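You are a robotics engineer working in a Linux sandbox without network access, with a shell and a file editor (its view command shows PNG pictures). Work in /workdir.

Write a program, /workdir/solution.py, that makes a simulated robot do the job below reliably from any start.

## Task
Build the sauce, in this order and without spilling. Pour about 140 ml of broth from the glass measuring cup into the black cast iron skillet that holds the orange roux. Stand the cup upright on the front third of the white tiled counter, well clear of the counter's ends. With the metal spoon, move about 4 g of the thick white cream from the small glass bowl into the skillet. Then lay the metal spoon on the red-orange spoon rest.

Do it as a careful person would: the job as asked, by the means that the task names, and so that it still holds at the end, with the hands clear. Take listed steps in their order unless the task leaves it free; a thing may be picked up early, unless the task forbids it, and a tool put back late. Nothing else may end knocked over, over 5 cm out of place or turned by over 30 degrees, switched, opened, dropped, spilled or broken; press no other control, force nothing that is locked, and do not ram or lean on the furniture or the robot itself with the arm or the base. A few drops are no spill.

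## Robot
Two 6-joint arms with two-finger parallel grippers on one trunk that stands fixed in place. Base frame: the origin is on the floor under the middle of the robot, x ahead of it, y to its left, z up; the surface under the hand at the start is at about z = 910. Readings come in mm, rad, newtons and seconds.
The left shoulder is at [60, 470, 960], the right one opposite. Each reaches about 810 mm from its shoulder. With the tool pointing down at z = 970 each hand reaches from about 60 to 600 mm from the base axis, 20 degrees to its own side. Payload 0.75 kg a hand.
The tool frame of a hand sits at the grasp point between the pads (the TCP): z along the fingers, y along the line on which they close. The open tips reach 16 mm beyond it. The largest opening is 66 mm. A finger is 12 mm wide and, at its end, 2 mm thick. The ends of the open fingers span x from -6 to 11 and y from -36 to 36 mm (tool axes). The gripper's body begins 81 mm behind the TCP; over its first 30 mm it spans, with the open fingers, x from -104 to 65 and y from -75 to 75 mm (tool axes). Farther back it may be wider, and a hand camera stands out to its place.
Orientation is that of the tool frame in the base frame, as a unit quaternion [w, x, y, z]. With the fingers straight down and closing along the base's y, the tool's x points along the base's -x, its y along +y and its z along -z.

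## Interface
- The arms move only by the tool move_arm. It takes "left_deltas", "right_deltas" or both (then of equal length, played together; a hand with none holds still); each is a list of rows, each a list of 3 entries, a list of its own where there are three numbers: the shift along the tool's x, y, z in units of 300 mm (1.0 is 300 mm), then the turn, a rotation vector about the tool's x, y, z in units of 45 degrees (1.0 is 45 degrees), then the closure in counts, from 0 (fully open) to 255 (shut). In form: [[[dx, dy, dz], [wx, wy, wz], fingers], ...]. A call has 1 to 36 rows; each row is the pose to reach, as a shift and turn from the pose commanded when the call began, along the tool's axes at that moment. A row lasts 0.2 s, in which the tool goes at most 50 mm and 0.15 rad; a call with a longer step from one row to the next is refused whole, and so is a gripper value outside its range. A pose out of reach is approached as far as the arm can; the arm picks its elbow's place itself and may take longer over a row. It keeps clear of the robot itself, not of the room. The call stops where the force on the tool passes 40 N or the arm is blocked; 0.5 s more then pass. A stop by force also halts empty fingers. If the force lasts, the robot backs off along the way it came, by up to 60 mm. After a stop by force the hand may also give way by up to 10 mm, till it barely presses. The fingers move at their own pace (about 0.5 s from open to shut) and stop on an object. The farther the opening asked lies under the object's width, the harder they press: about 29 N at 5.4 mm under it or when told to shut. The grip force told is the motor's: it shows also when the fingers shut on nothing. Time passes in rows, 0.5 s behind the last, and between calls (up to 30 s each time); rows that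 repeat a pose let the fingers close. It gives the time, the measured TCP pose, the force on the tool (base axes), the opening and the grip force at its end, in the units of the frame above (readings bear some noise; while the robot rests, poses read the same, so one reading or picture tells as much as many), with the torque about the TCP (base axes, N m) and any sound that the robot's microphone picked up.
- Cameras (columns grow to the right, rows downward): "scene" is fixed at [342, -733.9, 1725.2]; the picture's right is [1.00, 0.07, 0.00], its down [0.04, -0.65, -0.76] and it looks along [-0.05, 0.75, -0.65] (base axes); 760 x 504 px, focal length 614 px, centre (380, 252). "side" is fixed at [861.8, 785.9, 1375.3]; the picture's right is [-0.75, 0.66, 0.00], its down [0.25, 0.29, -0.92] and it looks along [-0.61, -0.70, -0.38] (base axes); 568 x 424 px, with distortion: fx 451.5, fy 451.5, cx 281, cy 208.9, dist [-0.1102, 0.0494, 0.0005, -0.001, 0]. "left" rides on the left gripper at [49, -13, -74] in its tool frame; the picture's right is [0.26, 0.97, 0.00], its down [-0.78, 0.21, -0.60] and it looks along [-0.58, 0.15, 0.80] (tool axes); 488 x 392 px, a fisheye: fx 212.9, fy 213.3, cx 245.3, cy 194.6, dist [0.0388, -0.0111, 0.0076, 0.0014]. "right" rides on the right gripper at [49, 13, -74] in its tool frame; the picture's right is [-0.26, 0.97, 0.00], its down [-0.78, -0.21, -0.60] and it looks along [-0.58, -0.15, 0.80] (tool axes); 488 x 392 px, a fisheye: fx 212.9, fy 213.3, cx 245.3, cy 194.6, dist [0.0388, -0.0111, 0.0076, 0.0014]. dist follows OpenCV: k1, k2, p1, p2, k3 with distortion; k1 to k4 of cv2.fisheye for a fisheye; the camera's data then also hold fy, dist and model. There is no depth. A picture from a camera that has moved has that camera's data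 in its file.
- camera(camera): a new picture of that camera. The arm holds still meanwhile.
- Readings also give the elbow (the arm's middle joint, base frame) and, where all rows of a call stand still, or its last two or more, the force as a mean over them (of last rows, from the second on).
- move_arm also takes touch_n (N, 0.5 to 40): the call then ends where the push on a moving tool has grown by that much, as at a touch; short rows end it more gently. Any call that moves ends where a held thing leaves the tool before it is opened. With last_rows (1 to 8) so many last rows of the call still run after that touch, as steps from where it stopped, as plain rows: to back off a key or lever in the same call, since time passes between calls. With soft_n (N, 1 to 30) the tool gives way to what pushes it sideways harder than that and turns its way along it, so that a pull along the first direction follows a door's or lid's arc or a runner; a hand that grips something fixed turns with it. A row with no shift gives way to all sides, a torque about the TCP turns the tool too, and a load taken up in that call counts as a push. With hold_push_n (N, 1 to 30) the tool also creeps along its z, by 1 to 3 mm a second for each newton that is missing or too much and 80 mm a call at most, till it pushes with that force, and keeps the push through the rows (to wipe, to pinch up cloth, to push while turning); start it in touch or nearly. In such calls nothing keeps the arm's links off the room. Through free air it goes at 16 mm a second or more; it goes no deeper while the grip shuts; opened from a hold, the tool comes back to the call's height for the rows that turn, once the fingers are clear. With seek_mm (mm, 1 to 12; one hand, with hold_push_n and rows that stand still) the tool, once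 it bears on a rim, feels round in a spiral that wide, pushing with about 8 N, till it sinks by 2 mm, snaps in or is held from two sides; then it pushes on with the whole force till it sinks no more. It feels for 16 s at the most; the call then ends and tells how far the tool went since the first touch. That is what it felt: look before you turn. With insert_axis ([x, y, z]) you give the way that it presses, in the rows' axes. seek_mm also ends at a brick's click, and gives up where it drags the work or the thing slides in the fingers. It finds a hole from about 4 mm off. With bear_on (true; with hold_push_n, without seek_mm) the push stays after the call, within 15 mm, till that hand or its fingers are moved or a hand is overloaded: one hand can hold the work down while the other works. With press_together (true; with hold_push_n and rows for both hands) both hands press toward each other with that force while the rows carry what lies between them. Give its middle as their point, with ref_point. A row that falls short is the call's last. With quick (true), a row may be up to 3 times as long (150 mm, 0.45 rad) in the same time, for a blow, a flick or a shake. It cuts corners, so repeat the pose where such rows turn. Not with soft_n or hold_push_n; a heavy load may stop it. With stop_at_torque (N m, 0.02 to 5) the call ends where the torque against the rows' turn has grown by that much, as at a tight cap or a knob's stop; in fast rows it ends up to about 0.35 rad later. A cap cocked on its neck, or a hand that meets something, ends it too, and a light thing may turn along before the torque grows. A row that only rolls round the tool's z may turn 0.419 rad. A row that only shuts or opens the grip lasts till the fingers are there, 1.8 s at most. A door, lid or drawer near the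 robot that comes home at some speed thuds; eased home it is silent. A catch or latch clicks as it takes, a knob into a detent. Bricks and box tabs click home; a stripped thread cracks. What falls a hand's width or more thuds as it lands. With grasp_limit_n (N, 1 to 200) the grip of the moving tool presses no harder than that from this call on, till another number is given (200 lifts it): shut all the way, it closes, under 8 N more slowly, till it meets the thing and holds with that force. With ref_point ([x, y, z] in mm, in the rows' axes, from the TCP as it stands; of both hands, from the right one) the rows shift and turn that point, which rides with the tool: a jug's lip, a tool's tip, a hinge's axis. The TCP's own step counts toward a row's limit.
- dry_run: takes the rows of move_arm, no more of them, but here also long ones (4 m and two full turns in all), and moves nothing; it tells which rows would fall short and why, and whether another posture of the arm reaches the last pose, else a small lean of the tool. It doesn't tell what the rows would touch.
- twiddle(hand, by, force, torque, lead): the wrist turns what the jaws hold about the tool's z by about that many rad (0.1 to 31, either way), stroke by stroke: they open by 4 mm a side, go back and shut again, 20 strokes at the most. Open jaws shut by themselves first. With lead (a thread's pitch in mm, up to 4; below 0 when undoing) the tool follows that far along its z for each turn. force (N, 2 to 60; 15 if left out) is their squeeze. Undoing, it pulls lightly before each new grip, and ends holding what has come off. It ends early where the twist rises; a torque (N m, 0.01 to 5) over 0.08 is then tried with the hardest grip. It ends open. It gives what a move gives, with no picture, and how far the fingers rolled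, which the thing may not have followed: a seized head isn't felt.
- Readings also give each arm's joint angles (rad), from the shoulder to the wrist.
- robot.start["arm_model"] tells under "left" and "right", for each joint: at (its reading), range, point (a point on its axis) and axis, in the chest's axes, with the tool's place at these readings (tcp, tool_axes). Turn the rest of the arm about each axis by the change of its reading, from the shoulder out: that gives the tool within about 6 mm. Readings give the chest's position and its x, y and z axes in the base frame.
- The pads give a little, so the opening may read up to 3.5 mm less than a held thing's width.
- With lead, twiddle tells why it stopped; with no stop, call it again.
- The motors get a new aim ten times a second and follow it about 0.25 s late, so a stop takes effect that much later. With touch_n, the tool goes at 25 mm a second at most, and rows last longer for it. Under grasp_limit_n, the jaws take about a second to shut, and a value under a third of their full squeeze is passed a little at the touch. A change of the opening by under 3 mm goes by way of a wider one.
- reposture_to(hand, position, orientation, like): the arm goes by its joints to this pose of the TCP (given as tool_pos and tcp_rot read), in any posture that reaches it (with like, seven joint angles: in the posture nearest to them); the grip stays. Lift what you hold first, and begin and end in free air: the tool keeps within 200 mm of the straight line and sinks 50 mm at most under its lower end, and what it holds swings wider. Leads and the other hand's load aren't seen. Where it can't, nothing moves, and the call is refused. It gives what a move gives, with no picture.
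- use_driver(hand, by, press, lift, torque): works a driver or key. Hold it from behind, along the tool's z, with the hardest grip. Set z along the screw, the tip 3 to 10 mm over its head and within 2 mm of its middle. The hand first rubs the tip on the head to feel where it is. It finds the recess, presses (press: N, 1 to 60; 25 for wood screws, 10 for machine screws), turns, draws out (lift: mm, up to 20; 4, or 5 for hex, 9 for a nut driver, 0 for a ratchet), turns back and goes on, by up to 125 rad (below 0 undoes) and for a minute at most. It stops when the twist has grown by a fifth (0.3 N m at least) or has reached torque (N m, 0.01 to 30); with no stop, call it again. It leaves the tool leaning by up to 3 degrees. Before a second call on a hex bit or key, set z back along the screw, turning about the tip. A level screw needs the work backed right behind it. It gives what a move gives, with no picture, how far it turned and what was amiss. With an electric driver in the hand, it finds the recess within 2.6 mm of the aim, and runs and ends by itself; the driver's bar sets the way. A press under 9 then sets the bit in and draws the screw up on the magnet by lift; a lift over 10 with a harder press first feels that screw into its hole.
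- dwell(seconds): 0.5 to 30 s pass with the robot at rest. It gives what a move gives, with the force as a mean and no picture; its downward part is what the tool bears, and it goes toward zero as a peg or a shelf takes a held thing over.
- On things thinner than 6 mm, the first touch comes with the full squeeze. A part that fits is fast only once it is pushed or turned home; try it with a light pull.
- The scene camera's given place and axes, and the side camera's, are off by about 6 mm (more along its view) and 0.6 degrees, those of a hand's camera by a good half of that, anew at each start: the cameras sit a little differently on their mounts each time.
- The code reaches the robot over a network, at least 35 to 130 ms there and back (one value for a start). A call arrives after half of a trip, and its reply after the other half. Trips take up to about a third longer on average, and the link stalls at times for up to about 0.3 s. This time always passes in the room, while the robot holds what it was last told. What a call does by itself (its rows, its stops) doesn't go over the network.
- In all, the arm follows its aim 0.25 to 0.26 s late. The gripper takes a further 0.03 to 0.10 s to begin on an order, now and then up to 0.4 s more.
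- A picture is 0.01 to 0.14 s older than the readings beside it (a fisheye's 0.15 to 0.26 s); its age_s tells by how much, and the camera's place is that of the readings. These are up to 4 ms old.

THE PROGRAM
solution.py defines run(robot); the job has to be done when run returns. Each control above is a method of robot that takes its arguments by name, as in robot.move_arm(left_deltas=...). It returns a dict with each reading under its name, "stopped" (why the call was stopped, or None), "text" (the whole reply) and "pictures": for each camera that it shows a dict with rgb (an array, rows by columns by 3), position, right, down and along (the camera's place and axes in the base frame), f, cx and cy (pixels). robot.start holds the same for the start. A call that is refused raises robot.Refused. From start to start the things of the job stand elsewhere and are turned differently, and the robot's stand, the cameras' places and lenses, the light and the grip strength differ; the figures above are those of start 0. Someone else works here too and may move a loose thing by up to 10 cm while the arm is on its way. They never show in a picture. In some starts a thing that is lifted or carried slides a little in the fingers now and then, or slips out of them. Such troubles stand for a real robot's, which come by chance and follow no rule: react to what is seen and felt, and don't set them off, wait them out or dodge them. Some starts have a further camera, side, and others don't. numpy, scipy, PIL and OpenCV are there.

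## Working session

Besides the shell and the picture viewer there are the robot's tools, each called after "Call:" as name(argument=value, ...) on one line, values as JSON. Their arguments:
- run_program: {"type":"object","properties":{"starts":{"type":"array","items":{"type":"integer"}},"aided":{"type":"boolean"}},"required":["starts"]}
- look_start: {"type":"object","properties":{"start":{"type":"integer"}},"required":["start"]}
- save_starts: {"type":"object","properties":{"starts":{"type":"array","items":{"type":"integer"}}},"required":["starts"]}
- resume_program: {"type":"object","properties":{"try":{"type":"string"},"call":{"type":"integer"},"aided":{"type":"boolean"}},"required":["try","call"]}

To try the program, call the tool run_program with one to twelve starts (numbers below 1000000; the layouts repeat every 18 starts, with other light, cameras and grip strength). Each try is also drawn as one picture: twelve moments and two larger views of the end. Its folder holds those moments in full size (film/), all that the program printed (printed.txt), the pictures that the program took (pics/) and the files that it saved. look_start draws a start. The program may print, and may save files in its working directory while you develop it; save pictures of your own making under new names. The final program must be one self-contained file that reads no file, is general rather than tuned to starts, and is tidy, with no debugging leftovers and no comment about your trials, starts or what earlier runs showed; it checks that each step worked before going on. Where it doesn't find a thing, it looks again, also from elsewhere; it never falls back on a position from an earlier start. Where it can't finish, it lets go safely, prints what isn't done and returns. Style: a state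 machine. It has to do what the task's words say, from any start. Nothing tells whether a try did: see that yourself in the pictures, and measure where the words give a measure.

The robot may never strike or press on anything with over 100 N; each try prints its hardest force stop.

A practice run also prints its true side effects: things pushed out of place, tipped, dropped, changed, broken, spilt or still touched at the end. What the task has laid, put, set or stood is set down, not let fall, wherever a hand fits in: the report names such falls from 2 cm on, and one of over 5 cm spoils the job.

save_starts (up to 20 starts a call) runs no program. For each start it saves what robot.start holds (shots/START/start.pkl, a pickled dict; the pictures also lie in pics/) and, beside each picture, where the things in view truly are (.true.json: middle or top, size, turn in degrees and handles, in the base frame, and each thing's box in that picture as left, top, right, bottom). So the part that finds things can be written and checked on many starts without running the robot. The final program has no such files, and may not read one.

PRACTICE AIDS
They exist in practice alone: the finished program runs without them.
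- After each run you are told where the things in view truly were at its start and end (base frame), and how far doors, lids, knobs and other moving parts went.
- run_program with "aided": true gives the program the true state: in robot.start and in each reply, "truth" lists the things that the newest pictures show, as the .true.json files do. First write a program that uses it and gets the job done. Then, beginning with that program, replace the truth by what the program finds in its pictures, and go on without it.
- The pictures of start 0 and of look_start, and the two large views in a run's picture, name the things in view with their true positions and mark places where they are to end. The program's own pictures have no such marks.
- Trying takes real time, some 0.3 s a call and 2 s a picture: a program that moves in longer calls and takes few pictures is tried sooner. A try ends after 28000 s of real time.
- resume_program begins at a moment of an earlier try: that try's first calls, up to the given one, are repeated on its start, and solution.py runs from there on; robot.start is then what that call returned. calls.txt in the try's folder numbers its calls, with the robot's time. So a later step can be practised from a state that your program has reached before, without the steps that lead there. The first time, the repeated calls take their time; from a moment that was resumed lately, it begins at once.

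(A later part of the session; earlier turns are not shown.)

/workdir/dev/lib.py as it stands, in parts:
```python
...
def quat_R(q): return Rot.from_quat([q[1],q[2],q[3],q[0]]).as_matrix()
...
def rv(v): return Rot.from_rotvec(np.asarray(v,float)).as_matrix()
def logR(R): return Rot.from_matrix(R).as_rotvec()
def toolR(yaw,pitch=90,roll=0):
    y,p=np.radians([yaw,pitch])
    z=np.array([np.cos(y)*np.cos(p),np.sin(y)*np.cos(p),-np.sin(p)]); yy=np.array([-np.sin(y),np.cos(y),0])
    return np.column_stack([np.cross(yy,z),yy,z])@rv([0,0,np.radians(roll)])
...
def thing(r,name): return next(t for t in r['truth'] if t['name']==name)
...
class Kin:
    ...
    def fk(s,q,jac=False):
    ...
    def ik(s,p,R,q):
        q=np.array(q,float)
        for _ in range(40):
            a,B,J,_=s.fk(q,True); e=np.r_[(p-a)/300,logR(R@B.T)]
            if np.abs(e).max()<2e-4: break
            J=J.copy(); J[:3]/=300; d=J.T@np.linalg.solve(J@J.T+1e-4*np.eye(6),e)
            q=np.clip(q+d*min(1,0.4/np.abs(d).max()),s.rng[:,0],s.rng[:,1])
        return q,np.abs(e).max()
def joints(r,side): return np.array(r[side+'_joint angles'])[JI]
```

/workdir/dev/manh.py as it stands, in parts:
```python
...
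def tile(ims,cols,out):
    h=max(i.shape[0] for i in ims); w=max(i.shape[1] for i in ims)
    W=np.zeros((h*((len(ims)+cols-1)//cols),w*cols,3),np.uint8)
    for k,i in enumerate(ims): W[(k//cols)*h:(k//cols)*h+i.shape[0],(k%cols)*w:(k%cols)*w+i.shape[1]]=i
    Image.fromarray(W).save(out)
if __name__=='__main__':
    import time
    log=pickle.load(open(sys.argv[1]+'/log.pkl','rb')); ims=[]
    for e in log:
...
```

```bash
cd /workdir; cat >> dev/lib.py <<'E'
np.set_printoptions(suppress=True,linewidth=200)
FRIC=np.array([.004,.011,.009,.007,.006,.007])
class Arm2:
    """Moves in true coordinates, given joint offsets."""
    def __init__(s,robot,side,log,delta=None):
        s.robot=robot; s.side=side; s.log=log; s.r=robot.start; s.grip=0
        s.K=Kin(START,side) if 'arm_model' not in robot.start else Kin(robot.start,side)
        s.delta=np.zeros(6) if delta is None else np.radians(delta[:6]); s.sync()
    def q(s):
        return s.K.ik(np.array(s.r[s.side+'_tool_pos']),quat_R(s.r[s.side+'_tcp_rot']),joints(s.r,s.side))[0]
    def sync(s): s.qc=s.q(); s.bias=np.zeros(6); s.p,s.R=s.pose()
    def pose(s): return s.K.fk(s.q()+s.delta)
    def send(s,qs,grip=None,quiet=False,**kw):
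        if grip is not None: s.grip=grip
        for i in range(0,len(qs),36):
            ch=qs[i:i+36]; p0,R0=s.K.fk(s.qc); rows=[]
            for q in ch:
                p,R=s.K.fk(q); rows.append([(R0.T@(p-p0)/300).tolist(),(logR(R0.T@R)/(np.pi/4)).tolist(),int(s.grip)])
            s.r=s.robot.move_arm(**{s.side+'_deltas':rows},**kw); s.qc=ch[-1]
            p,R=s.pose()
            if not quiet: print(f"t={s.r['time']} {s.side[0]} aim {np.round(s.p,1)} err {np.round(p-s.p,1)} rot {np.round(np.degrees(logR(R@s.R.T)),1)} lag {np.round((s.q()-s.qc)*1000).astype(int)} F {s.r[s.side+'_force']} T {s.r[s.side+'_wrist_torque']} w {s.r[s.side+'_width']} g {s.r[s.side+'_gripper_force']} q {np.round(s.q(),2)} {s.r['stopped'] or ''}")
            extra=[l for l in s.r['text'].split('\n') if not l.startswith(('time','left_','right_','chest','left joints','right joints'))]
            if extra: print('   ',extra)
            s.log.append(dict(kind='move',side=s.side,qc=s.qc.copy(),aim=(s.p.copy(),s.R.copy()),r={k:v for k,v in s.r.items() if k!='pictures'}))
            if s.r['stopped'] or 'out of reach' in s.r['text']: s.sync(); return False
        return True
    def path(s,poses,grip=None,hold=1,**kw):
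        q=s.qc-s.bias+s.delta; qs=[]
        for p,R in poses:
            q,err=s.K.ik(p,R,q)
            if err>1e-3: print('IK fail',p,np.round(q,2),err)
            qs.append(q-s.delta+s.bias)
        s.p,s.R=poses[-1]
        return s.send(qs+[qs[-1]]*hold,grip,**kw)
    def go(s,p=None,R=None,grip=None,step=35,turn=0.12,about=None,**kw):
        p=s.p if p is None else np.array(p,float); R=s.R if R is None else R
        o=np.zeros(3) if about is None else np.asarray(about,float)
        w=logR(s.R.T@R); n=int(max(1,np.ceil((np.linalg.norm(p-s.p)+np.linalg.norm(o)*np.linalg.norm(w)*.3)/step),np.ceil(np.linalg.norm(w)/turn)))
        a=s.p+s.R@o; b=p+R@o; out=[]
        for k in range(1,n+1):
            Rk=s.R@rv(w*k/n); out.append((a+(b-a)*k/n-Rk@o,Rk))
        return s.path(out,grip,**kw)
    def settle(s,tol=1.2,n=4,**kw):
        for _ in range(n):
            p,R=s.pose()
            if np.linalg.norm(p-s.p)<tol and np.linalg.norm(logR(R@s.R.T))<0.012: break
            qt=s.K.ik(s.p,s.R,s.q()+s.delta)[0]-s.delta
            s.bias=s.bias+np.clip(qt-s.q(),-.04,.04)*0.9
            if not s.send([qt+s.bias]*2,**kw): return False
        return True
    def close(s,grip,n=4,**kw): return s.send([s.qc]*n,grip,**kw)
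    def snap(s,cam=None,tag=''):
        cam=cam or s.side
        r=s.robot.camera(camera=cam)
        s.log.append(dict(kind='pic',side=s.side,cam=cam,tag=tag,pic=r['pictures'][cam],truth=r.get('truth'),delta=s.delta.copy(),pose=s.pose(),r={k:v for k,v in s.r.items() if k!='pictures'}))
        return r
START=pickle.load(open('/workdir/shots/7/start.pkl','rb'))
X7={'left':[-0.14,-0.08,-0.08,0.31,-0.97,3.09,-0.18,-0.08,-0.03],'right':[0.86,-0.07,-0.07,-3.15,0.55,-2.72,-0.11,-0.43,-0.03]}
def brief(r,name):
    t=[t for t in r['truth'] if t['name']==name]
    return {k:t[0].get(k) for k in('centre','yaw','tilt','foot_top_z','handles')} if t else None
E
cat > solution.py <<'E'
import sys; sys.path.insert(0,'/workdir/dev')
from lib import *
def run(robot):
    log=[]
    try:
        A=Arm2(robot,'right',log,X7['right'])
        A.go([330,-430,1080],toolR(0,90))
        for g in(0,100,180,255):
            A.close(g); A.snap(tag='fingers')
        A.close(0)
        for pitch,hx,hz in[(35,-50,42),(55,-52,34),(75,-58,30)]:
            t=thing(A.snap('scene'),'measuring cup'); yaw=t['yaw']+180
            d=np.array([np.cos(np.radians(yaw)),np.sin(np.radians(yaw)),0]); c=np.array(t['centre'][:2]+[910])+d*8.5
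            R=toolR(yaw,pitch); p=c+d*hx+[0,0,hz]-R@[5,0,16]
            A.go(p-R[:,2]*70+[0,0,30],R,grip=80); A.go(p-R[:,2]*40); A.settle(); A.snap(tag='pre')
            A.go(p,step=10); A.settle(); A.snap(tag='at')
            A.close(255,6); r=A.snap(tag='shut'); print('shut',brief(r,'measuring cup'))
            A.go(p+[0,0,30],step=4,hold=3); r=A.snap(tag='lift'); print('lift',brief(r,'measuring cup')); A.snap('scene')
            A.r=robot.dwell(seconds=5); r=A.snap(tag='lift2'); print('lift2',brief(r,'measuring cup'))
            A.go(p,step=4,hold=2); A.close(80); A.go(p-R[:,2]*60,step=15); A.go(A.p+[0,0,60]); 
            r=A.snap(tag='left'); print('left',brief(r,'measuring cup'))
    finally:
        pickle.dump(log,open('log.pkl','wb'))
E
```

```text
(no output)
```

Call:
run_program(starts=[7], aided=true)

```text
start 7: the program ran to its end; ended at 92 s after 76 calls; force stops 0; side effects: none; picture: runs/004_start7/film.png
truly, at the start (base frame, mm): measuring cup middle [370.0, -210.0, 959.0], turned -135.0 degrees; cast iron skillet middle [315.0, -35.0, 935.0], turned -135.0 degrees; front counter top [350.0, -120.0, 910.0], turned -90.0 degrees; spoon middle [365.0, 367.0, 919.0], turned 167.0 degrees; prep bowl middle [380.0, 210.0, 932.0], turned -90.0 degrees; spoon rest middle [360.0, 485.0, 917.0], turned -90.0 degrees; roasted chilli middle [546.0, -441.0, 938.0], turned -52.0 degrees; roasted chilli middle [543.0, -546.0, 938.0], turned 50.0 degrees; roasted chilli middle [616.0, -461.0, 939.0], turned -110.0 degrees; roasted chilli middle [609.0, -575.0, 938.0], turned 125.0 degrees; wooden board middle [615.0, -565.0, 919.0], turned -89.0 degrees; sausage half slice middle [656.0, 362.0, 935.0], turned -178.0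 degrees; sausage slice middle [645.0, 427.0, 935.0], turned -23.0 degrees; top drawer middle [455.0, 430.0, 780.0], slid to 0.0 (shut 0.0, open 475.0); shrimp piece middle [670.0, 295.0, 936.0], turned 179.0 degrees; sausage half slice middle [661.0, 406.0, 934.0], turned 100.0 degrees
truly, at the end (base frame, mm): measuring cup middle [361.0, -213.0, 959.0], turned -138.0 degrees; cast iron skillet middle [315.0, -35.0, 935.0], turned -135.0 degrees; front counter top [350.0, -120.0, 910.0], turned -90.0 degrees; spoon middle [365.0, 367.0, 919.0], turned 167.0 degrees; prep bowl middle [380.0, 210.0, 932.0], turned -90.0 degrees; spoon rest middle [360.0, 485.0, 917.0], turned -90.0 degrees; roasted chilli middle [546.0, -441.0, 938.0], turned -52.0 degrees; cooker dial middle [668.0, -224.0, 977.0], turned to 0.0 degrees (shut 0.0, open 120.0); roasted chilli middle [616.0, -461.0, 939.0], turned -110.0 degrees; roasted chilli middle [543.0, -546.0, 938.0], turned 50.0 degrees; sausage half slice middle [656.0, 362.0, 935.0], turned -178.0 degrees; sausage slice middle [645.0, 427.0, 935.0], turned -23.0 degrees; top drawer middle [455.0, 430.0, 780.0], slid to 0.0 (shut 0.0, open 475.0); shrimp piece middle [670.0, 295.0, 936.0], turned 179.0 degrees; sausage half slice middle [661.0, 406.0, 934.0], turned 100.0 degrees; sausage half slice middle [677.0, 354.0, 935.0], turned 178.0 degrees
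truly, parts that move: top drawer slides from 0 (shut) to 475 (open) mm: 0 at the start, 0 to 0 on the way, 0 at the end; cooker dial turns from 0 (shut) to 120 (open) degrees: 0 at the start, 0 to 0 on the way, 0 at the end
6  0. ] lag [ 0 15 -2 -8  2  2] F [6.8, 6.0, 3.1] T [-0.24, 0.15, 0.0] w 45.4 g 0.1 q [ 0.67 -0.2   2.04  0.08  1.04 -0.03] 
t=71.3 r aim [ 319.7 -253.3  995.4] err [-0.3 -0.9 -2.9] rot [-0.4  0.5 -0. ] lag [-2 21 -1 -9  5  1] F [6.7, 3.2, -1.8] T [-0.02, 0.13, -0.04] w 45.4 g 0.1 q [ 0.67 -0.2   2.04  0.07  1.04 -0.03] 
t=73.2 r aim [ 327.3 -246.3  956.7] err [ 0.3 -0.6  7.1] rot [ 0.5 -0.9  0.1] lag [ -1  -5  -4 -11   5   0] F [1.0, -0.8, 6.5] T [-0.17, 0.28, -0.01] w 45.4 g 0.1 q [ 0.67 -0.15  2.1   0.07  0.91 -0.03] 
t=74.2 r aim [ 327.3 -246.3  956.7] err [-0.4 -0.2  0.8] rot [ 0.2 -0.1 -0.3] lag [  0  -7  -2 -12   3   8] F [0.0, -1.3, 4.8] T [-0.01, 0.16, 0.01] w 45.4 g 0.0 q [ 0.67 -0.13  2.1   0.07  0.9  -0.02] 
t=76.4 r aim [ 327.3 -246.3  956.7] err [-0.5 -0.3  0.3] rot [ 0.2 -0.1 -0.3] lag [  0  -7   0 -11   1   7] F [-2.1, -3.7, 2.6] T [0.22, -0.3, -0.06] w 9.2 g 32.7 q [ 0.67 -0.13  2.1   0.07  0.9  -0.02] 
shut {'centre': [362.0, -212.0, 959.0], 'yaw': -139.0, 'tilt': 0, 'foot_top_z': [910.0, 1007.0], 'handles': [[319.0, -250.0, 965.0]]}
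t=79.3 r aim [ 327.3 -246.3  986.7] err [ -2.6  -1.3 -16.1] rot [-1.5  1.9 -0.1] lag [  1  29  11 -10  -1   4] F [1.9, 2.1, -12.0] T [0.05, -0.23, -0.07] w 9.2 g 32.2 q [ 0.67 -0.13  2.04  0.07  1.   -0.02] 
lift {'centre': [361.0, -213.0, 965.0], 'yaw': -139.0, 'tilt': 9, 'foot_top_z': [906.0, 1024.0], 'handles': [[319.0, -250.0, 980.0]]}
lift2 {'centre': [362.0, -212.0, 966.0], 'yaw': -139.0, 'tilt': 10, 'foot_top_z': [906.0, 1026.0], 'handles': [[320.0, -249.0, 982.0]]}
t=87.8 r aim [ 327.3 -246.3  956.7] err [-0.9 -0.4  0.7] rot [ 0.1  0.1 -0.2] lag [ -1  -7  -3 -10   7   4] F [-1.1, -0.6, 6.7] T [-0.18, 0.18, 0.01] w 9.2 g 32.2 q [ 0.67 -0.13  2.1   0.08  0.91 -0.02] 
t=89.4 r aim [ 327.3 -246.3  956.7] err [-0.4 -0.   0.1] rot [ 0.1 -0.  -0.1] lag [ -1  -5  -2 -10   3   2] F [0.6, 1.7, 4.6] T [-0.27, 0.22, 0.03] w 45.1 g 0.1 q [ 0.67 -0.13  2.1   0.08  0.9  -0.03] 
t=91.0 r aim [ 315.9 -256.9 1014.7] err [ -2.4  -0.8 -11. ] rot [-1.   1.2 -0.1] lag [  2  14  13 -12  -1   5] F [1.5, 1.5, -9.0] T [0.17, -0.25, -0.06] w 45.1 g 0.1 q [ 0.67 -0.22  2.02  0.07  1.1  -0.02] 
t=92.2 r aim [ 315.9 -256.9 1074.7] err [  0.7   1.5 -11.4] rot [-1.1  1.4 -0.1] lag [  2  21   6 -11   1   4] F [1.1, 1.5, -7.5] T [0.16, -0.29, -0.06] w 45.1 g 0.0 q [ 0.67 -0.23  1.83  0.07  1.3  -0.02] 
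left {'centre': [361.0, -213.0, 959.0], 'yaw': -138.0, 'tilt': 0, 'foot_top_z': [910.0, 1007.0], 'handles': [[318.0, -251.0, 965.0]]}
```

```bash
cd /workdir; cut -c1-215 runs/004_start7/printed.txt | sed -n 7,52p; cat > dev/pics.py <<'E'
import sys; sys.path.insert(0,'/workdir/dev')
from manh import *
import glob,re
def load(run): return pickle.load(open(glob.glob(f'/workdir/runs/{int(run):03d}_*')[0]+'/log.pkl','rb'))
if __name__=='__main__':
    # run cam tagregex cols scale [x0 y0 x1 y1]
    log=load(sys.argv[1]); ims=[]; sc=float(sys.argv[5])
    for i,e in enumerate([e for e in log if e['kind']=='pic']):
        if e['cam']==sys.argv[2] and re.search(sys.argv[3],e['tag']):
            im=e['pic']['rgb']
            if len(sys.argv)>6: x0,y0,x1,y1=map(int,sys.argv[6:10]); im=im[y0:y1,x0:x1]
            im=cv2.resize(im,None,fx=sc,fy=sc,interpolation=cv2.INTER_CUBIC if sc>1 else cv2.INTER_AREA); cv2.putText(im,f"{i} {e['tag']}",(3,13),0,.45,(0,255,0)); ims.append(im)
    tile(ims,int(sys.argv[4]),'/workdir/dev/m1.png')
E
python3 dev/pics.py 4 right 'fingers|pre|at|shut|lift2' 4 0.85
```

```text
t=13.2 r aim [ 292.9 -287.1 1035.4] err [ 0.3 -0.4 -1.1] rot [-0.9  0.2  0.2] lag [  3   5  -6 -29   9  20] F [8.3, 4.6, 4.4] T [-0.18, 0.27, 0.2] w 45.1 g 0.1 q [ 0.51 -0.72  2.54  0.56  0.44 -0.58] 
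t=14.4 r aim [ 310.2 -269.8  988.2] err [ 0.8 -0.7  5.1] rot [ 0.  -0.7  0.2] lag [ -6 -12  -7 -27   8  17] F [4.1, -2.9, 2.4] T [0.02, 0.21, 0.21] w 45.1 g 0.0 q [ 0.54 -0.55  2.61  1.03  0.22 -1.05] 
t=15.5 r aim [ 310.2 -269.8  988.2] err [0.9 0.  0.4] rot [ 0.  -0.1 -0.2] lag [ -4  -9  -8 -30   4  24] F [1.7, -4.7, 4.0] T [-0.02, 0.16, 0.29] w 45.1 g 0.1 q [ 0.55 -0.54  2.62  1.05  0.2  -1.06] 
t=17.4 r aim [ 333.4 -246.6  965.3] err [-1.  -2.6 -6.5] rot [-0.8  0.8 -0.2] lag [ -7  -2   1 -42   3  31] F [-5.4, -6.7, -1.4] T [0.16, -0.02, 0.28] w 45.1 g 0.1 q [ 0.58 -0.34  2.58  1.82  0.14 -1.83] 
t=18.4 r aim [ 333.4 -246.6  965.3] err [-0.4 -0.2 -3.7] rot [-0.6  0.3 -0.1] lag [ -2   6   2 -21  -5  11] F [0.4, -2.4, -1.6] T [0.02, 0.0, 0.1] w 45.1 g 0.0 q [ 0.59 -0.34  2.58  1.85  0.14 -1.86] 
t=19.4 r aim [ 333.4 -246.6  965.3] err [-0.9  0.2 -3.9] rot [-0.3  0.7 -0.3] lag [  4  13   3 -24 -13  23] F [1.6, -3.6, -3.5] T [0.19, 0.1, 0.21] w 45.1 g 0.1 q [ 0.59 -0.34  2.58  1.84  0.14 -1.84] 
t=20.5 r aim [ 333.4 -246.6  965.3] err [ 0.1 -0.  -1.6] rot [-0.1  0.1  0.2] lag [  0  18   3 -17  -6   9] F [3.3, 0.8, -2.7] T [-0.08, 0.0, -0.18] w 45.1 g 0.2 q [ 0.58 -0.34  2.58  1.85  0.15 -1.86] 
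t=21.5 r aim [ 333.4 -246.6  965.3] err [-1.1 -0.5  0. ] rot [-0.1  0.3  0.3] lag [ -3  13   3 -93  -2  83] F [2.3, -2.1, -3.5] T [0.15, 0.06, 0.07] w 45.1 g 0.1 q [ 0.58 -0.35  2.58  1.76  0.15 -1.77] 
t=23.6 r aim [ 333.4 -246.6  965.3] err [0.4 0.5 2.2] rot [ 0.2 -0.6  0.1] lag [  2  14   4  26  -7 -35] F [5.8, 4.4, -0.1] T [0.0, -0.02, -0.05] w 5.7 g 31.8 q [ 0.59 -0.35  2.58  1.88  0.15 -1.89] 
shut {'centre': [370.0, -210.0, 959.0], 'yaw': -136.0, 'tilt': 0, 'foot_top_z': [910.0, 1008.0], 'handles': [[329.0, -250.0, 965.0]]}
t=26.6 r aim [ 333.4 -246.6  995.3] err [-1.5 -1.3 -6.1] rot [-0.6  0.8 -0. ] lag [  1  25  10 -40  -6  33] F [0.5, 5.8, -8.0] T [-0.01, -0.11, -0.22] w 5.7 g 32.0 q [ 0.58 -0.42  2.52  1.01  0.18 -1.  ] 
lift {'centre': [367.0, -212.0, 968.0], 'yaw': -136.0, 'tilt': 14, 'foot_top_z': [905.0, 1031.0], 'handles': [[328.0, -250.0, 987.0]]}
lift2 {'centre': [367.0, -212.0, 969.0], 'yaw': -136.0, 'tilt': 15, 'foot_top_z': [905.0, 1033.0], 'handles': [[328.0, -249.0, 990.0]]}
t=35.1 r aim [ 333.4 -246.6  965.3] err [ 2.4  0.7 12.8] rot [ 1.1 -1.4  0. ] lag [ -5  -8  -8 -63  -3  54] F [-3.1, 1.1, 2.9] T [-0.18, -0.08, -0.22] w 5.7 g 31.8 q [ 0.58 -0.38  2.56  1.79  0.15 -1.8 ] 
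t=36.7 r aim [ 333.4 -246.6  965.3] err [ 1.7  0.1 11.8] rot [ 1.  -1.3  0.1] lag [ -6  -9  -5 -59  -1  49] F [-1.1, -0.3, 1.6] T [0.03, -0.04, 0.08] w 45.6 g 0.1 q [ 0.58 -0.38  2.57  1.8   0.15 -1.81] 
t=38.3 r aim [ 298.7 -281.3  999.7] err [0.6 1.6 6.1] rot [ 0.5 -0.7  0.2] lag [  3   9  -5 -17  -4  10] F [9.1, 8.8, -0.4] T [0.06, -0.21, -0.22] w 45.6 g 0.0 q [ 0.52 -0.65  2.62  0.84  0.28 -0.86] 
t=39.5 r aim [ 298.7 -281.3 1059.7] err [-1.9 -1.1 -1. ] rot [0.2 0.2 0.1] lag [-6 10 11  0 -2 -5] F [2.7, 2.8, -7.8] T [0.17, -0.26, -0.11] w 45.6 g 0.0 q [ 0.51 -0.73  2.47  0.51  0.49 -0.51] 
left {'centre': [367.0, -213.0, 959.0], 'yaw': -136.0, 'tilt': 0, 'foot_top_z': [910.0, 1007.0], 'handles': [[326.0, -253.0, 965.0]]}
t=41.1 r aim [ 303.2 -274.6 1047.3] err [-4.3 -1.5  5.4] rot [ 0.6 -0.7  0.1] lag [  4  -9   9 -18  -2  14] F [-6.3, -5.2, -6.9] T [0.22, -0.19, -0.05] w 45.6 g 0.1 q [ 0.61 -0.55  2.23  0.17  0.84 -0.14] 
t=42.3 r aim [ 315.5 -262.7  992.7] err [-2.  -0.4  9.8] rot [ 0.8 -0.9  0.2] lag [  1 -11  -1 -15   6   8] F [-0.1, -1.7, 6.5] T [-0.11, 0.34, 0.0] w 45.6 g 0.2 q [ 0.62 -0.44  2.33  0.19  0.62 -0.17] 
t=43.3 r aim [ 315.5 -262.7  992.7] err [-0.9  0.1  0.4] rot [ 0.1 -0.1 -0. ] lag [  4 -12   2 -19   2  14] F [-0.4, -1.6, 6.5] T [-0.18, 0.33, 0.06] w 45.6 g 0.0 q [ 0.62 -0.42  2.34  0.18  0.61 -0.16] 
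t=45.1 r aim [ 332.1 -246.7  960. ] err [ 0.8 -1.5  1.3] rot [ 0.1  0.1 -0.1] lag [ -7 -11  -3  -5  11  -5] F [-0.5, -0.1, 7.5] T [-0.26, 0.28, 0.1] w 45.6 g 0.0 q [ 0.63 -0.29  2.34  0.21  0.48 -0.2 ] 
t=46.1 r aim [ 332.1 -246.7  960. ] err [0.6 0.1 0.5] rot [-0.2 -0.2 -0.1] lag [ -4 -10  -6 -19  12   9] F [2.0, -0.9, 7.3] T [-0.18, 0.33, 0.07] w 45.6 g 0.1 q [ 0.64 -0.28  2.34  0.19  0.47 -0.17] 
t=48.4 r aim [ 332.1 -246.7  960. ] err [1.6 0.7 1.1] rot [ 0.3 -0.3 -0.1] lag [ -7 -10  -5  -3   4  -6] F [-1.7, -2.2, 5.9] T [0.06, 0.0, -0.04] w 4.3 g 31.7 q [ 0.63 -0.28  2.34  0.21  0.46 -0.19] 
shut {'centre': [365.0, -213.0, 959.0], 'yaw': -136.0, 'tilt': 1, 'foot_top_z': [909.0, 1010.0], 'handles': [[323.0, -253.0, 964.0]]}
t=51.3 r aim [ 332.1 -246.7  990. ] err [ -1.6  -0.  -17.2] rot [-1.4  1.8  0. ] lag [-2 27 10 -9  0  2] F [3.5, 3.6, -12.4] T [0.11, -0.32, -0.08] w 4.3 g 31.9 q [ 0.64 -0.29  2.29  0.17  0.57 -0.15] 
lift {'centre': [362.0, -215.0, 964.0], 'yaw': -136.0, 'tilt': 7, 'foot_top_z': [908.0, 1019.0], 'handles': [[321.0, -254.0, 976.0]]}
lift2 {'centre': [362.0, -214.0, 964.0], 'yaw': -136.0, 'tilt': 8, 'foot_top_z': [907.0, 1021.0], 'handles': [[322.0, -253.0, 978.0]]}
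t=59.8 r aim [ 332.1 -246.7  960. ] err [-0.5  1.6  1.8] rot [ 0.2 -0.2  0. ] lag [  0 -13  -5 -12  11   6] F [-1.5, -2.4, 10.5] T [-0.32, 0.41, 0.15] w 4.3 g 32.0 q [ 0.64 -0.29  2.34  0.2   0.47 -0.17] 
t=61.4 r aim [ 332.1 -246.7  960. ] err [-0.5  1.5 -0.4] rot [-0.  -0.1  0.2] lag [  0  -9  -3 -10   7   0] F [-3.8, 0.1, 1.7] T [0.11, -0.29, -0.03] w 45.4 g 0.1 q [ 0.64 -0.28  2.35  0.2   0.47 -0.18] 
t=63.2 r aim [ 307.3 -270.7 1009.1] err [ -1.9   0.7 -10.9] rot [-0.9  1.1  0. ] lag [  3  10  11 -14   1   8] F [2.1, 4.5, -7.1] T [0.11, -0.29, -0.04] w 45.4 g 0.0 q [ 0.62 -0.46  2.34  0.17  0.68 -0.15] 
t=64.4 r aim [ 307.3 -270.7 1069.1] err [ -0.7   0.8 -12.6] rot [-0.7  1.  -0. ] lag [-1  4 21 -8 -8  1] F [3.3, 1.8, -6.8] T [0.23, -0.2, -0.04] w 45.4 g 0.1 q [ 0.62 -0.5   2.17  0.15  0.88 -0.13] 
left {'centre': [363.0, -213.0, 959.0], 'yaw': -137.0, 'tilt': 0, 'foot_top_z': [910.0, 1007.0], 'handles': [[321.0, -253.0, 965.0]]}
t=66.0 r aim [ 314.1 -258.6 1054.4] err [-1.4  1.  -5.5] rot [-0.2 -0.   0.1] lag [  2 -10  15 -10  -6   4] F [-7.4, -6.7, -6.9] T [0.24, -0.19, -0.02] w 45.4 g 0.1 q [ 0.68 -0.26  1.91  0.07  1.22 -0.02] 
t=67.2 r aim [ 319.7 -253.3  995.4] err [ 0.4  2.3 -1.8] rot [-0.1 -0.1  0. ] lag [  0  -3  -4 -10   4   4] F [0.0, 0.5, 6.3] T [-0.26, 0.21, 0.03] w 45.4 g 0.0 q [ 0.68 -0.2   2.04  0.07  1.03 -0.02] 
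t=68.2 r aim [ 319.7 -253.3  995.4] err [ 0.8  1.2 -2.2] rot [-0.2 -0.1 -0. ] lag [  4   3  -3 -14  -2   8] F [-1.0, 0.9, 1.5] T [0.13, -0.3, -0.01] w 45.4 g 0.0 q [ 0.67 -0.2   2.04  0.07  1.03 -0.02] 
t=69.3 r aim [ 319.7 -253.3  995.4] err [-0.   0.  -2.4] rot [-0.3  0.4  0. ] lag [  3   9  -3 -13   0   7] F [3.3, 2.9, 3.3] T [-0.15, 0.07, 0.0] w 45.4 g 0.0 q [ 0.67 -0.2   2.04  0.08  1.04 -0.03] 
t=70.3 r aim [ 319.7 -253.3  995.4] err [-0.2 -0.5 -2.6] rot [-0.2  0.6  0. ] lag [ 0 15 -2 -8  2  2] F [6.8, 6.0, 3.1] T [-0.24, 0.15, 0.0] w 45.4 g 0.1 q [ 0.67 -0.2   2.04  0.08  1.04 -0.03] 
t=71.3 r aim [ 319.7 -253.3  995.4] err [-0.3 -0.9 -2.9] rot [-0.4  0.5 -0. ] lag [-2 21 -1 -9  5  1] F [6.7, 3.2, -1.8] T [-0.02, 0.13, -0.04] w 45.4 g 0.1 q [ 0.67 -0.2   2.04  0.07  1.04 -0.03] 
t=73.2 r aim [ 327.3 -246.3  956.7] err [ 0.3 -0.6  7.1] rot [ 0.5 -0.9  0.1] lag [ -1  -5  -4 -11   5   0] F [1.0, -0.8, 6.5] T [-0.17, 0.28, -0.01] w 45.4 g 0.1 q [ 0.67 -0.15  2.1   0.07  0.91 -0.03] 
t=74.2 r aim [ 327.3 -246.3  956.7] err [-0.4 -0.2  0.8] rot [ 0.2 -0.1 -0.3] lag [  0  -7  -2 -12   3   8] F [0.0, -1.3, 4.8] T [-0.01, 0.16, 0.01] w 45.4 g 0.0 q [ 0.67 -0.13  2.1   0.07  0.9  -0.02] 
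t=76.4 r aim [ 327.3 -246.3  956.7] err [-0.5 -0.3  0.3] rot [ 0.2 -0.1 -0.3] lag [  0  -7   0 -11   1   7] F [-2.1, -3.7, 2.6] T [0.22, -0.3, -0.06] w 9.2 g 32.7 q [ 0.67 -0.13  2.1   0.07  0.9  -0.02] 
shut {'centre': [362.0, -212.0, 959.0], 'yaw': -139.0, 'tilt': 0, 'foot_top_z': [910.0, 1007.0], 'handles': [[319.0, -250.0, 965.0]]}
t=79.3 r aim [ 327.3 -246.3  986.7] err [ -2.6  -1.3 -16.1] rot [-1.5  1.9 -0.1] lag [  1  29  11 -10  -1   4] F [1.9, 2.1, -12.0] T [0.05, -0.23, -0.07] w 9.2 g 32.2 q [ 0.67 -0.13  2.04  0.07  1.   -0.02] 
lift {'centre': [361.0, -213.0, 965.0], 'yaw': -139.0, 'tilt': 9, 'foot_top_z': [906.0, 1024.0], 'handles': [[319.0, -250.0, 980.0]]}
lift2 {'centre': [362.0, -212.0, 966.0], 'yaw': -139.0, 'tilt': 10, 'foot_top_z': [906.0, 1026.0], 'handles': [[320.0, -249.0, 982.0]]}
```

View /workdir/dev/m1.png

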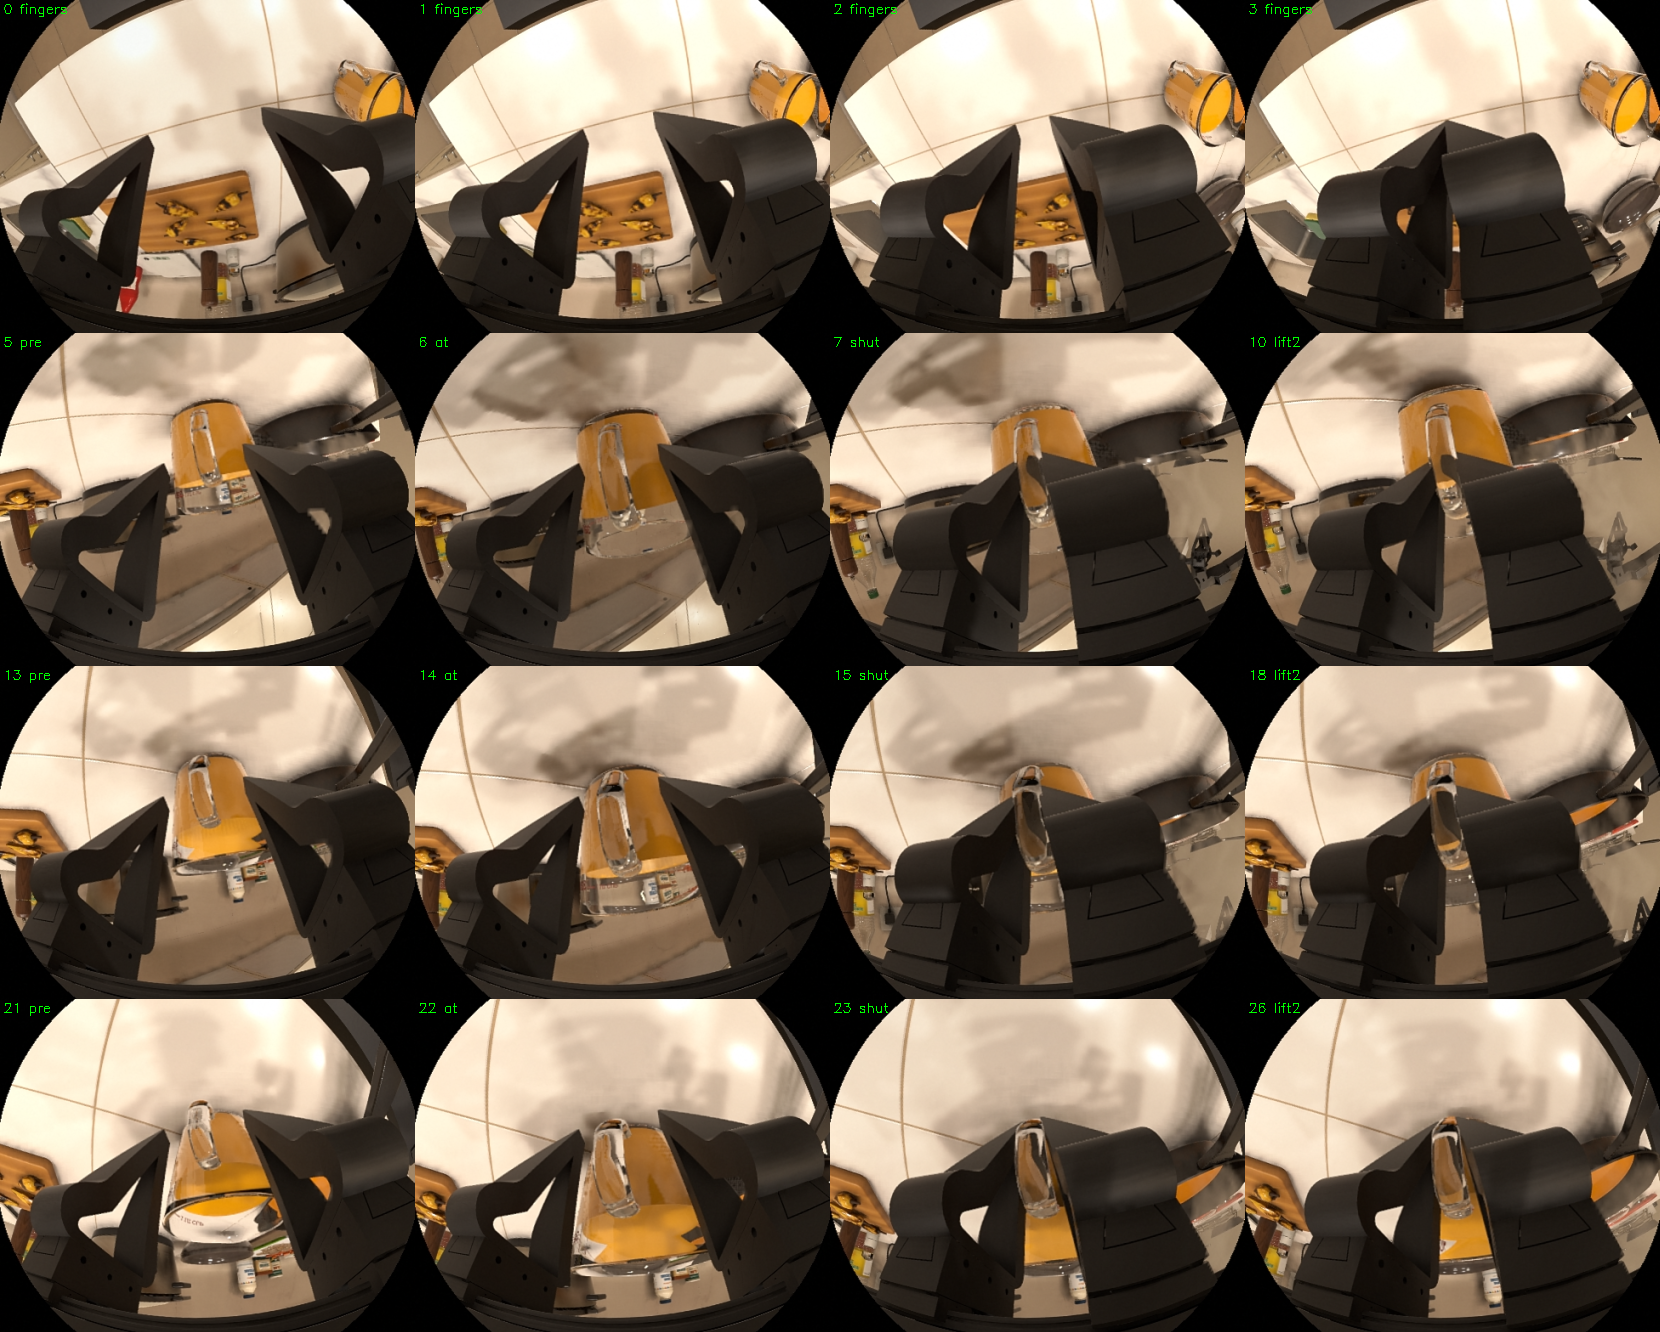

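```bash
cd /workdir; cat > solution.py <<'E'
import sys; sys.path.insert(0,'/workdir/dev')
from lib import *
def run(robot):
    log=[]
    try:
        A=Arm2(robot,'right',log,X7['right']); L=Arm2(robot,'left',log,X7['left'])
        L.go([240,20,1060],toolR(-60,45)); 
        for pitch,hx,hz in[(60,-36,32),(45,-37,38),(52,-36,34),(68,-36,32)]:
            t=thing(A.snap('scene'),'measuring cup'); yaw=t['yaw']+180
            d=np.array([np.cos(np.radians(yaw)),np.sin(np.radians(yaw)),0]); c=np.array(t['centre'][:2]+[910])+d*8
            R=toolR(yaw,pitch); p=c+d*hx+[0,0,hz]-R@[0,0,16]
            A.go(p-R[:,2]*80+[0,0,20]-d*10,R,grip=130,quiet=True); A.go(p-d*14,step=15,quiet=True); A.settle(quiet=True); 
            A.go(p,step=5,quiet=True); A.settle(n=2); A.snap(tag='at')
            A.close(255,6); r=A.snap(tag='shut'); print('shut',pitch,brief(r,'measuring cup')); L.snap(tag='shut')
            A.go(p+[0,0,30],step=4,hold=3); r=L.snap(tag='lift'); print('lift',brief(r,'measuring cup'))
            if thing(r,'measuring cup')['tilt']<12:
                A.go(p+[0,0,55],step=4,hold=3); r=L.snap(tag='lift'); print('lift',brief(r,'measuring cup'))
                A.r=robot.dwell(seconds=15); r=L.snap(tag='lift2'); print('lift2',brief(r,'measuring cup')); A.snap(tag='lift2')
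            A.go(p,step=4,hold=2); A.close(130,quiet=True); A.go(p-R[:,2]*60-d*10,step=15,quiet=True); A.go(A.p+[0,0,60],quiet=True); 
    finally:
        pickle.dump(log,open('log.pkl','wb'))
E
```

```text
(no output)
```

Call:
run_program(starts=[7], aided=true)

```text
start 7: the program ran to its end; ended at 167 s after 91 calls; force stops 0; side effects: spilled 7 ml or g; something was spilt; picture: runs/005_start7/film.png
truly, at the start (base frame, mm): measuring cup middle [370.0, -210.0, 959.0], turned -135.0 degrees; cast iron skillet middle [315.0, -35.0, 935.0], turned -135.0 degrees; front counter top [350.0, -120.0, 910.0], turned -90.0 degrees; spoon middle [365.0, 367.0, 919.0], turned 167.0 degrees; prep bowl middle [380.0, 210.0, 932.0], turned -90.0 degrees; spoon rest middle [360.0, 485.0, 917.0], turned -90.0 degrees; roasted chilli middle [546.0, -441.0, 938.0], turned -52.0 degrees; roasted chilli middle [543.0, -546.0, 938.0], turned 50.0 degrees; roasted chilli middle [616.0, -461.0, 939.0], turned -110.0 degrees; roasted chilli middle [609.0, -575.0, 938.0], turned 125.0 degrees; wooden board middle [615.0, -565.0, 919.0], turned -89.0 degrees; sausage half slice middle [656.0, 362.0, 935.0], turned -178.0 degrees; sausage slice middle [645.0, 427.0, 935.0], turned -23.0 degrees; top drawer middle [455.0, 430.0, 780.0], slid to 0.0 (shut 0.0, open 475.0); shrimp piece middle [670.0, 295.0, 936.0], turned 179.0 degrees; sausage half slice middle [661.0, 406.0, 934.0], turned 100.0 degrees
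truly, at the end (base frame, mm): measuring cup middle [393.0, -176.0, 959.0], turned -134.0 degrees; cast iron skillet middle [315.0, -35.0, 935.0], turned -135.0 degrees; front counter top [350.0, -120.0, 910.0], turned -90.0 degrees; spoon middle [365.0, 367.0, 919.0], turned 167.0 degrees; prep bowl middle [380.0, 210.0, 932.0], turned -90.0 degrees; spoon rest middle [360.0, 485.0, 917.0], turned -90.0 degrees; roasted chilli middle [546.0, -441.0, 938.0], turned -52.0 degrees; cooker dial middle [668.0, -224.0, 977.0], turned to 0.0 degrees (shut 0.0, open 120.0); roasted chilli middle [616.0, -461.0, 939.0], turned -110.0 degrees; roasted chilli middle [543.0, -546.0, 938.0], turned 50.0 degrees; roasted chilli middle [684.0, -439.0, 936.0], turned -78.0 degrees; pasta bowl middle [714.0, -3.0, 945.0], turned -90.0 degrees
truly, parts that move: top drawer slides from 0 (shut) to 475 (open) mm: 0 at the start, 0 to 0 on the way, 0 at the end; cooker dial turns from 0 (shut) to 120 (open) degrees: 0 at the start, 0 to 0 on the way, 0 at the end
_top_z': [914.0, 1018.0], 'handles': [[342.0, -227.0, 975.0]]}
t=102.9 r aim [ 356.8 -218.3 1011.6] err [ -2.6   1.6 -21. ] rot [-1.8  2.1  0.4] lag [  5  39  20 -25  -1  18] F [3.8, 2.0, -16.8] T [0.06, 0.0, -0.1] w 4.1 g 31.8 q [ 0.67 -0.21  2.17  0.16  0.57 -0.11] 
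lift {'centre': [383.0, -186.0, 990.0], 'yaw': -135.0, 'tilt': 3, 'foot_top_z': [938.0, 1042.0], 'handles': [[342.0, -226.0, 999.0]]}
lift2 {'centre': [383.0, -185.0, 996.0], 'yaw': -135.0, 'tilt': 2, 'foot_top_z': [944.0, 1047.0], 'handles': [[343.0, -225.0, 1004.0]]}
t=122.6 r aim [ 356.8 -218.3  956.6] err [0.  3.1 0.7] rot [0.2 0.1 0.6] lag [ -2   2  -1   1   8 -10] F [-0.1, 0.8, 3.9] T [-0.24, 0.4, 0.14] w 4.1 g 32.2 q [ 0.66 -0.16  2.27  0.23  0.38 -0.2 ] 
t=134.3 r aim [ 362.  -208.   956.8] err [-1.2 -0.8 -2.2] rot [-0.4  0.3 -0.2] lag [  1  -3  11 -18   1  18] F [-6.3, -6.3, -0.2] T [-0.22, 0.23, 0.01] w 32.1 g 0.2 q [ 0.69 -0.03  2.02  0.1   0.77 -0.06] 
t=135.3 r aim [ 362.  -208.   956.8] err [0.2 0.6 0.3] rot [ 0.1 -0.   0. ] lag [  1  -2   9 -16   0  16] F [-9.3, -8.3, -3.4] T [0.17, -0.31, -0.03] w 32.1 g 0.2 q [ 0.68 -0.03  2.01  0.1   0.77 -0.07] 
t=137.4 r aim [ 362.  -208.   956.8] err [0.5 1.4 0.8] rot [ 0.1 -0.2  0.3] lag [  3  -1   7 -16   0  13] F [-2.1, -2.2, 1.5] T [-0.29, 0.24, 0.02] w 8.4 g 32.2 q [ 0.68 -0.03  2.01  0.1   0.77 -0.07] 
shut 68 {'centre': [391.0, -176.0, 959.0], 'yaw': -136.0, 'tilt': 0, 'foot_top_z': [910.0, 1007.0], 'handles': [[350.0, -216.0, 965.0]]}
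t=140.4 r aim [ 362.  -208.   986.8] err [  0.3   2.1 -14.1] rot [-1.2  1.4  0.6] lag [  4  34  10 -15  -3   8] F [2.5, 2.3, -11.7] T [0.14, -0.24, 0.01] w 3.0 g 32.1 q [ 0.69 -0.03  1.95  0.1   0.87 -0.07] 
lift {'centre': [389.0, -177.0, 964.0], 'yaw': -135.0, 'tilt': 8, 'foot_top_z': [907.0, 1021.0], 'handles': [[349.0, -216.0, 978.0]]}
t=143.1 r aim [ 362.  -208.  1011.8] err [ -0.2   1.2 -20.5] rot [-2.   2.2  0.4] lag [  4  44  16 -18   0  13] F [2.9, 2.3, -16.2] T [0.1, 0.01, -0.01] w 3.0 g 32.2 q [ 0.69 -0.04  1.89  0.09  0.95 -0.06] 
lift {'centre': [389.0, -177.0, 982.0], 'yaw': -136.0, 'tilt': 9, 'foot_top_z': [923.0, 1040.0], 'handles': [[349.0, -216.0, 997.0]]}
lift2 {'centre': [390.0, -177.0, 987.0], 'yaw': -136.0, 'tilt': 9, 'foot_top_z': [929.0, 1045.0], 'handles': [[350.0, -216.0, 1002.0]]}
t=162.8 r aim [ 362.  -208.   956.8] err [2.3 2.6 5.5] rot [ 0.4 -0.3  0.7] lag [-1 -3 -6 -7 10 -2] F [-1.5, -0.4, 4.9] T [-0.17, 0.17, 0.05] w 3.0 g 32.2 q [ 0.68 -0.03  2.    0.11  0.78 -0.09]
```

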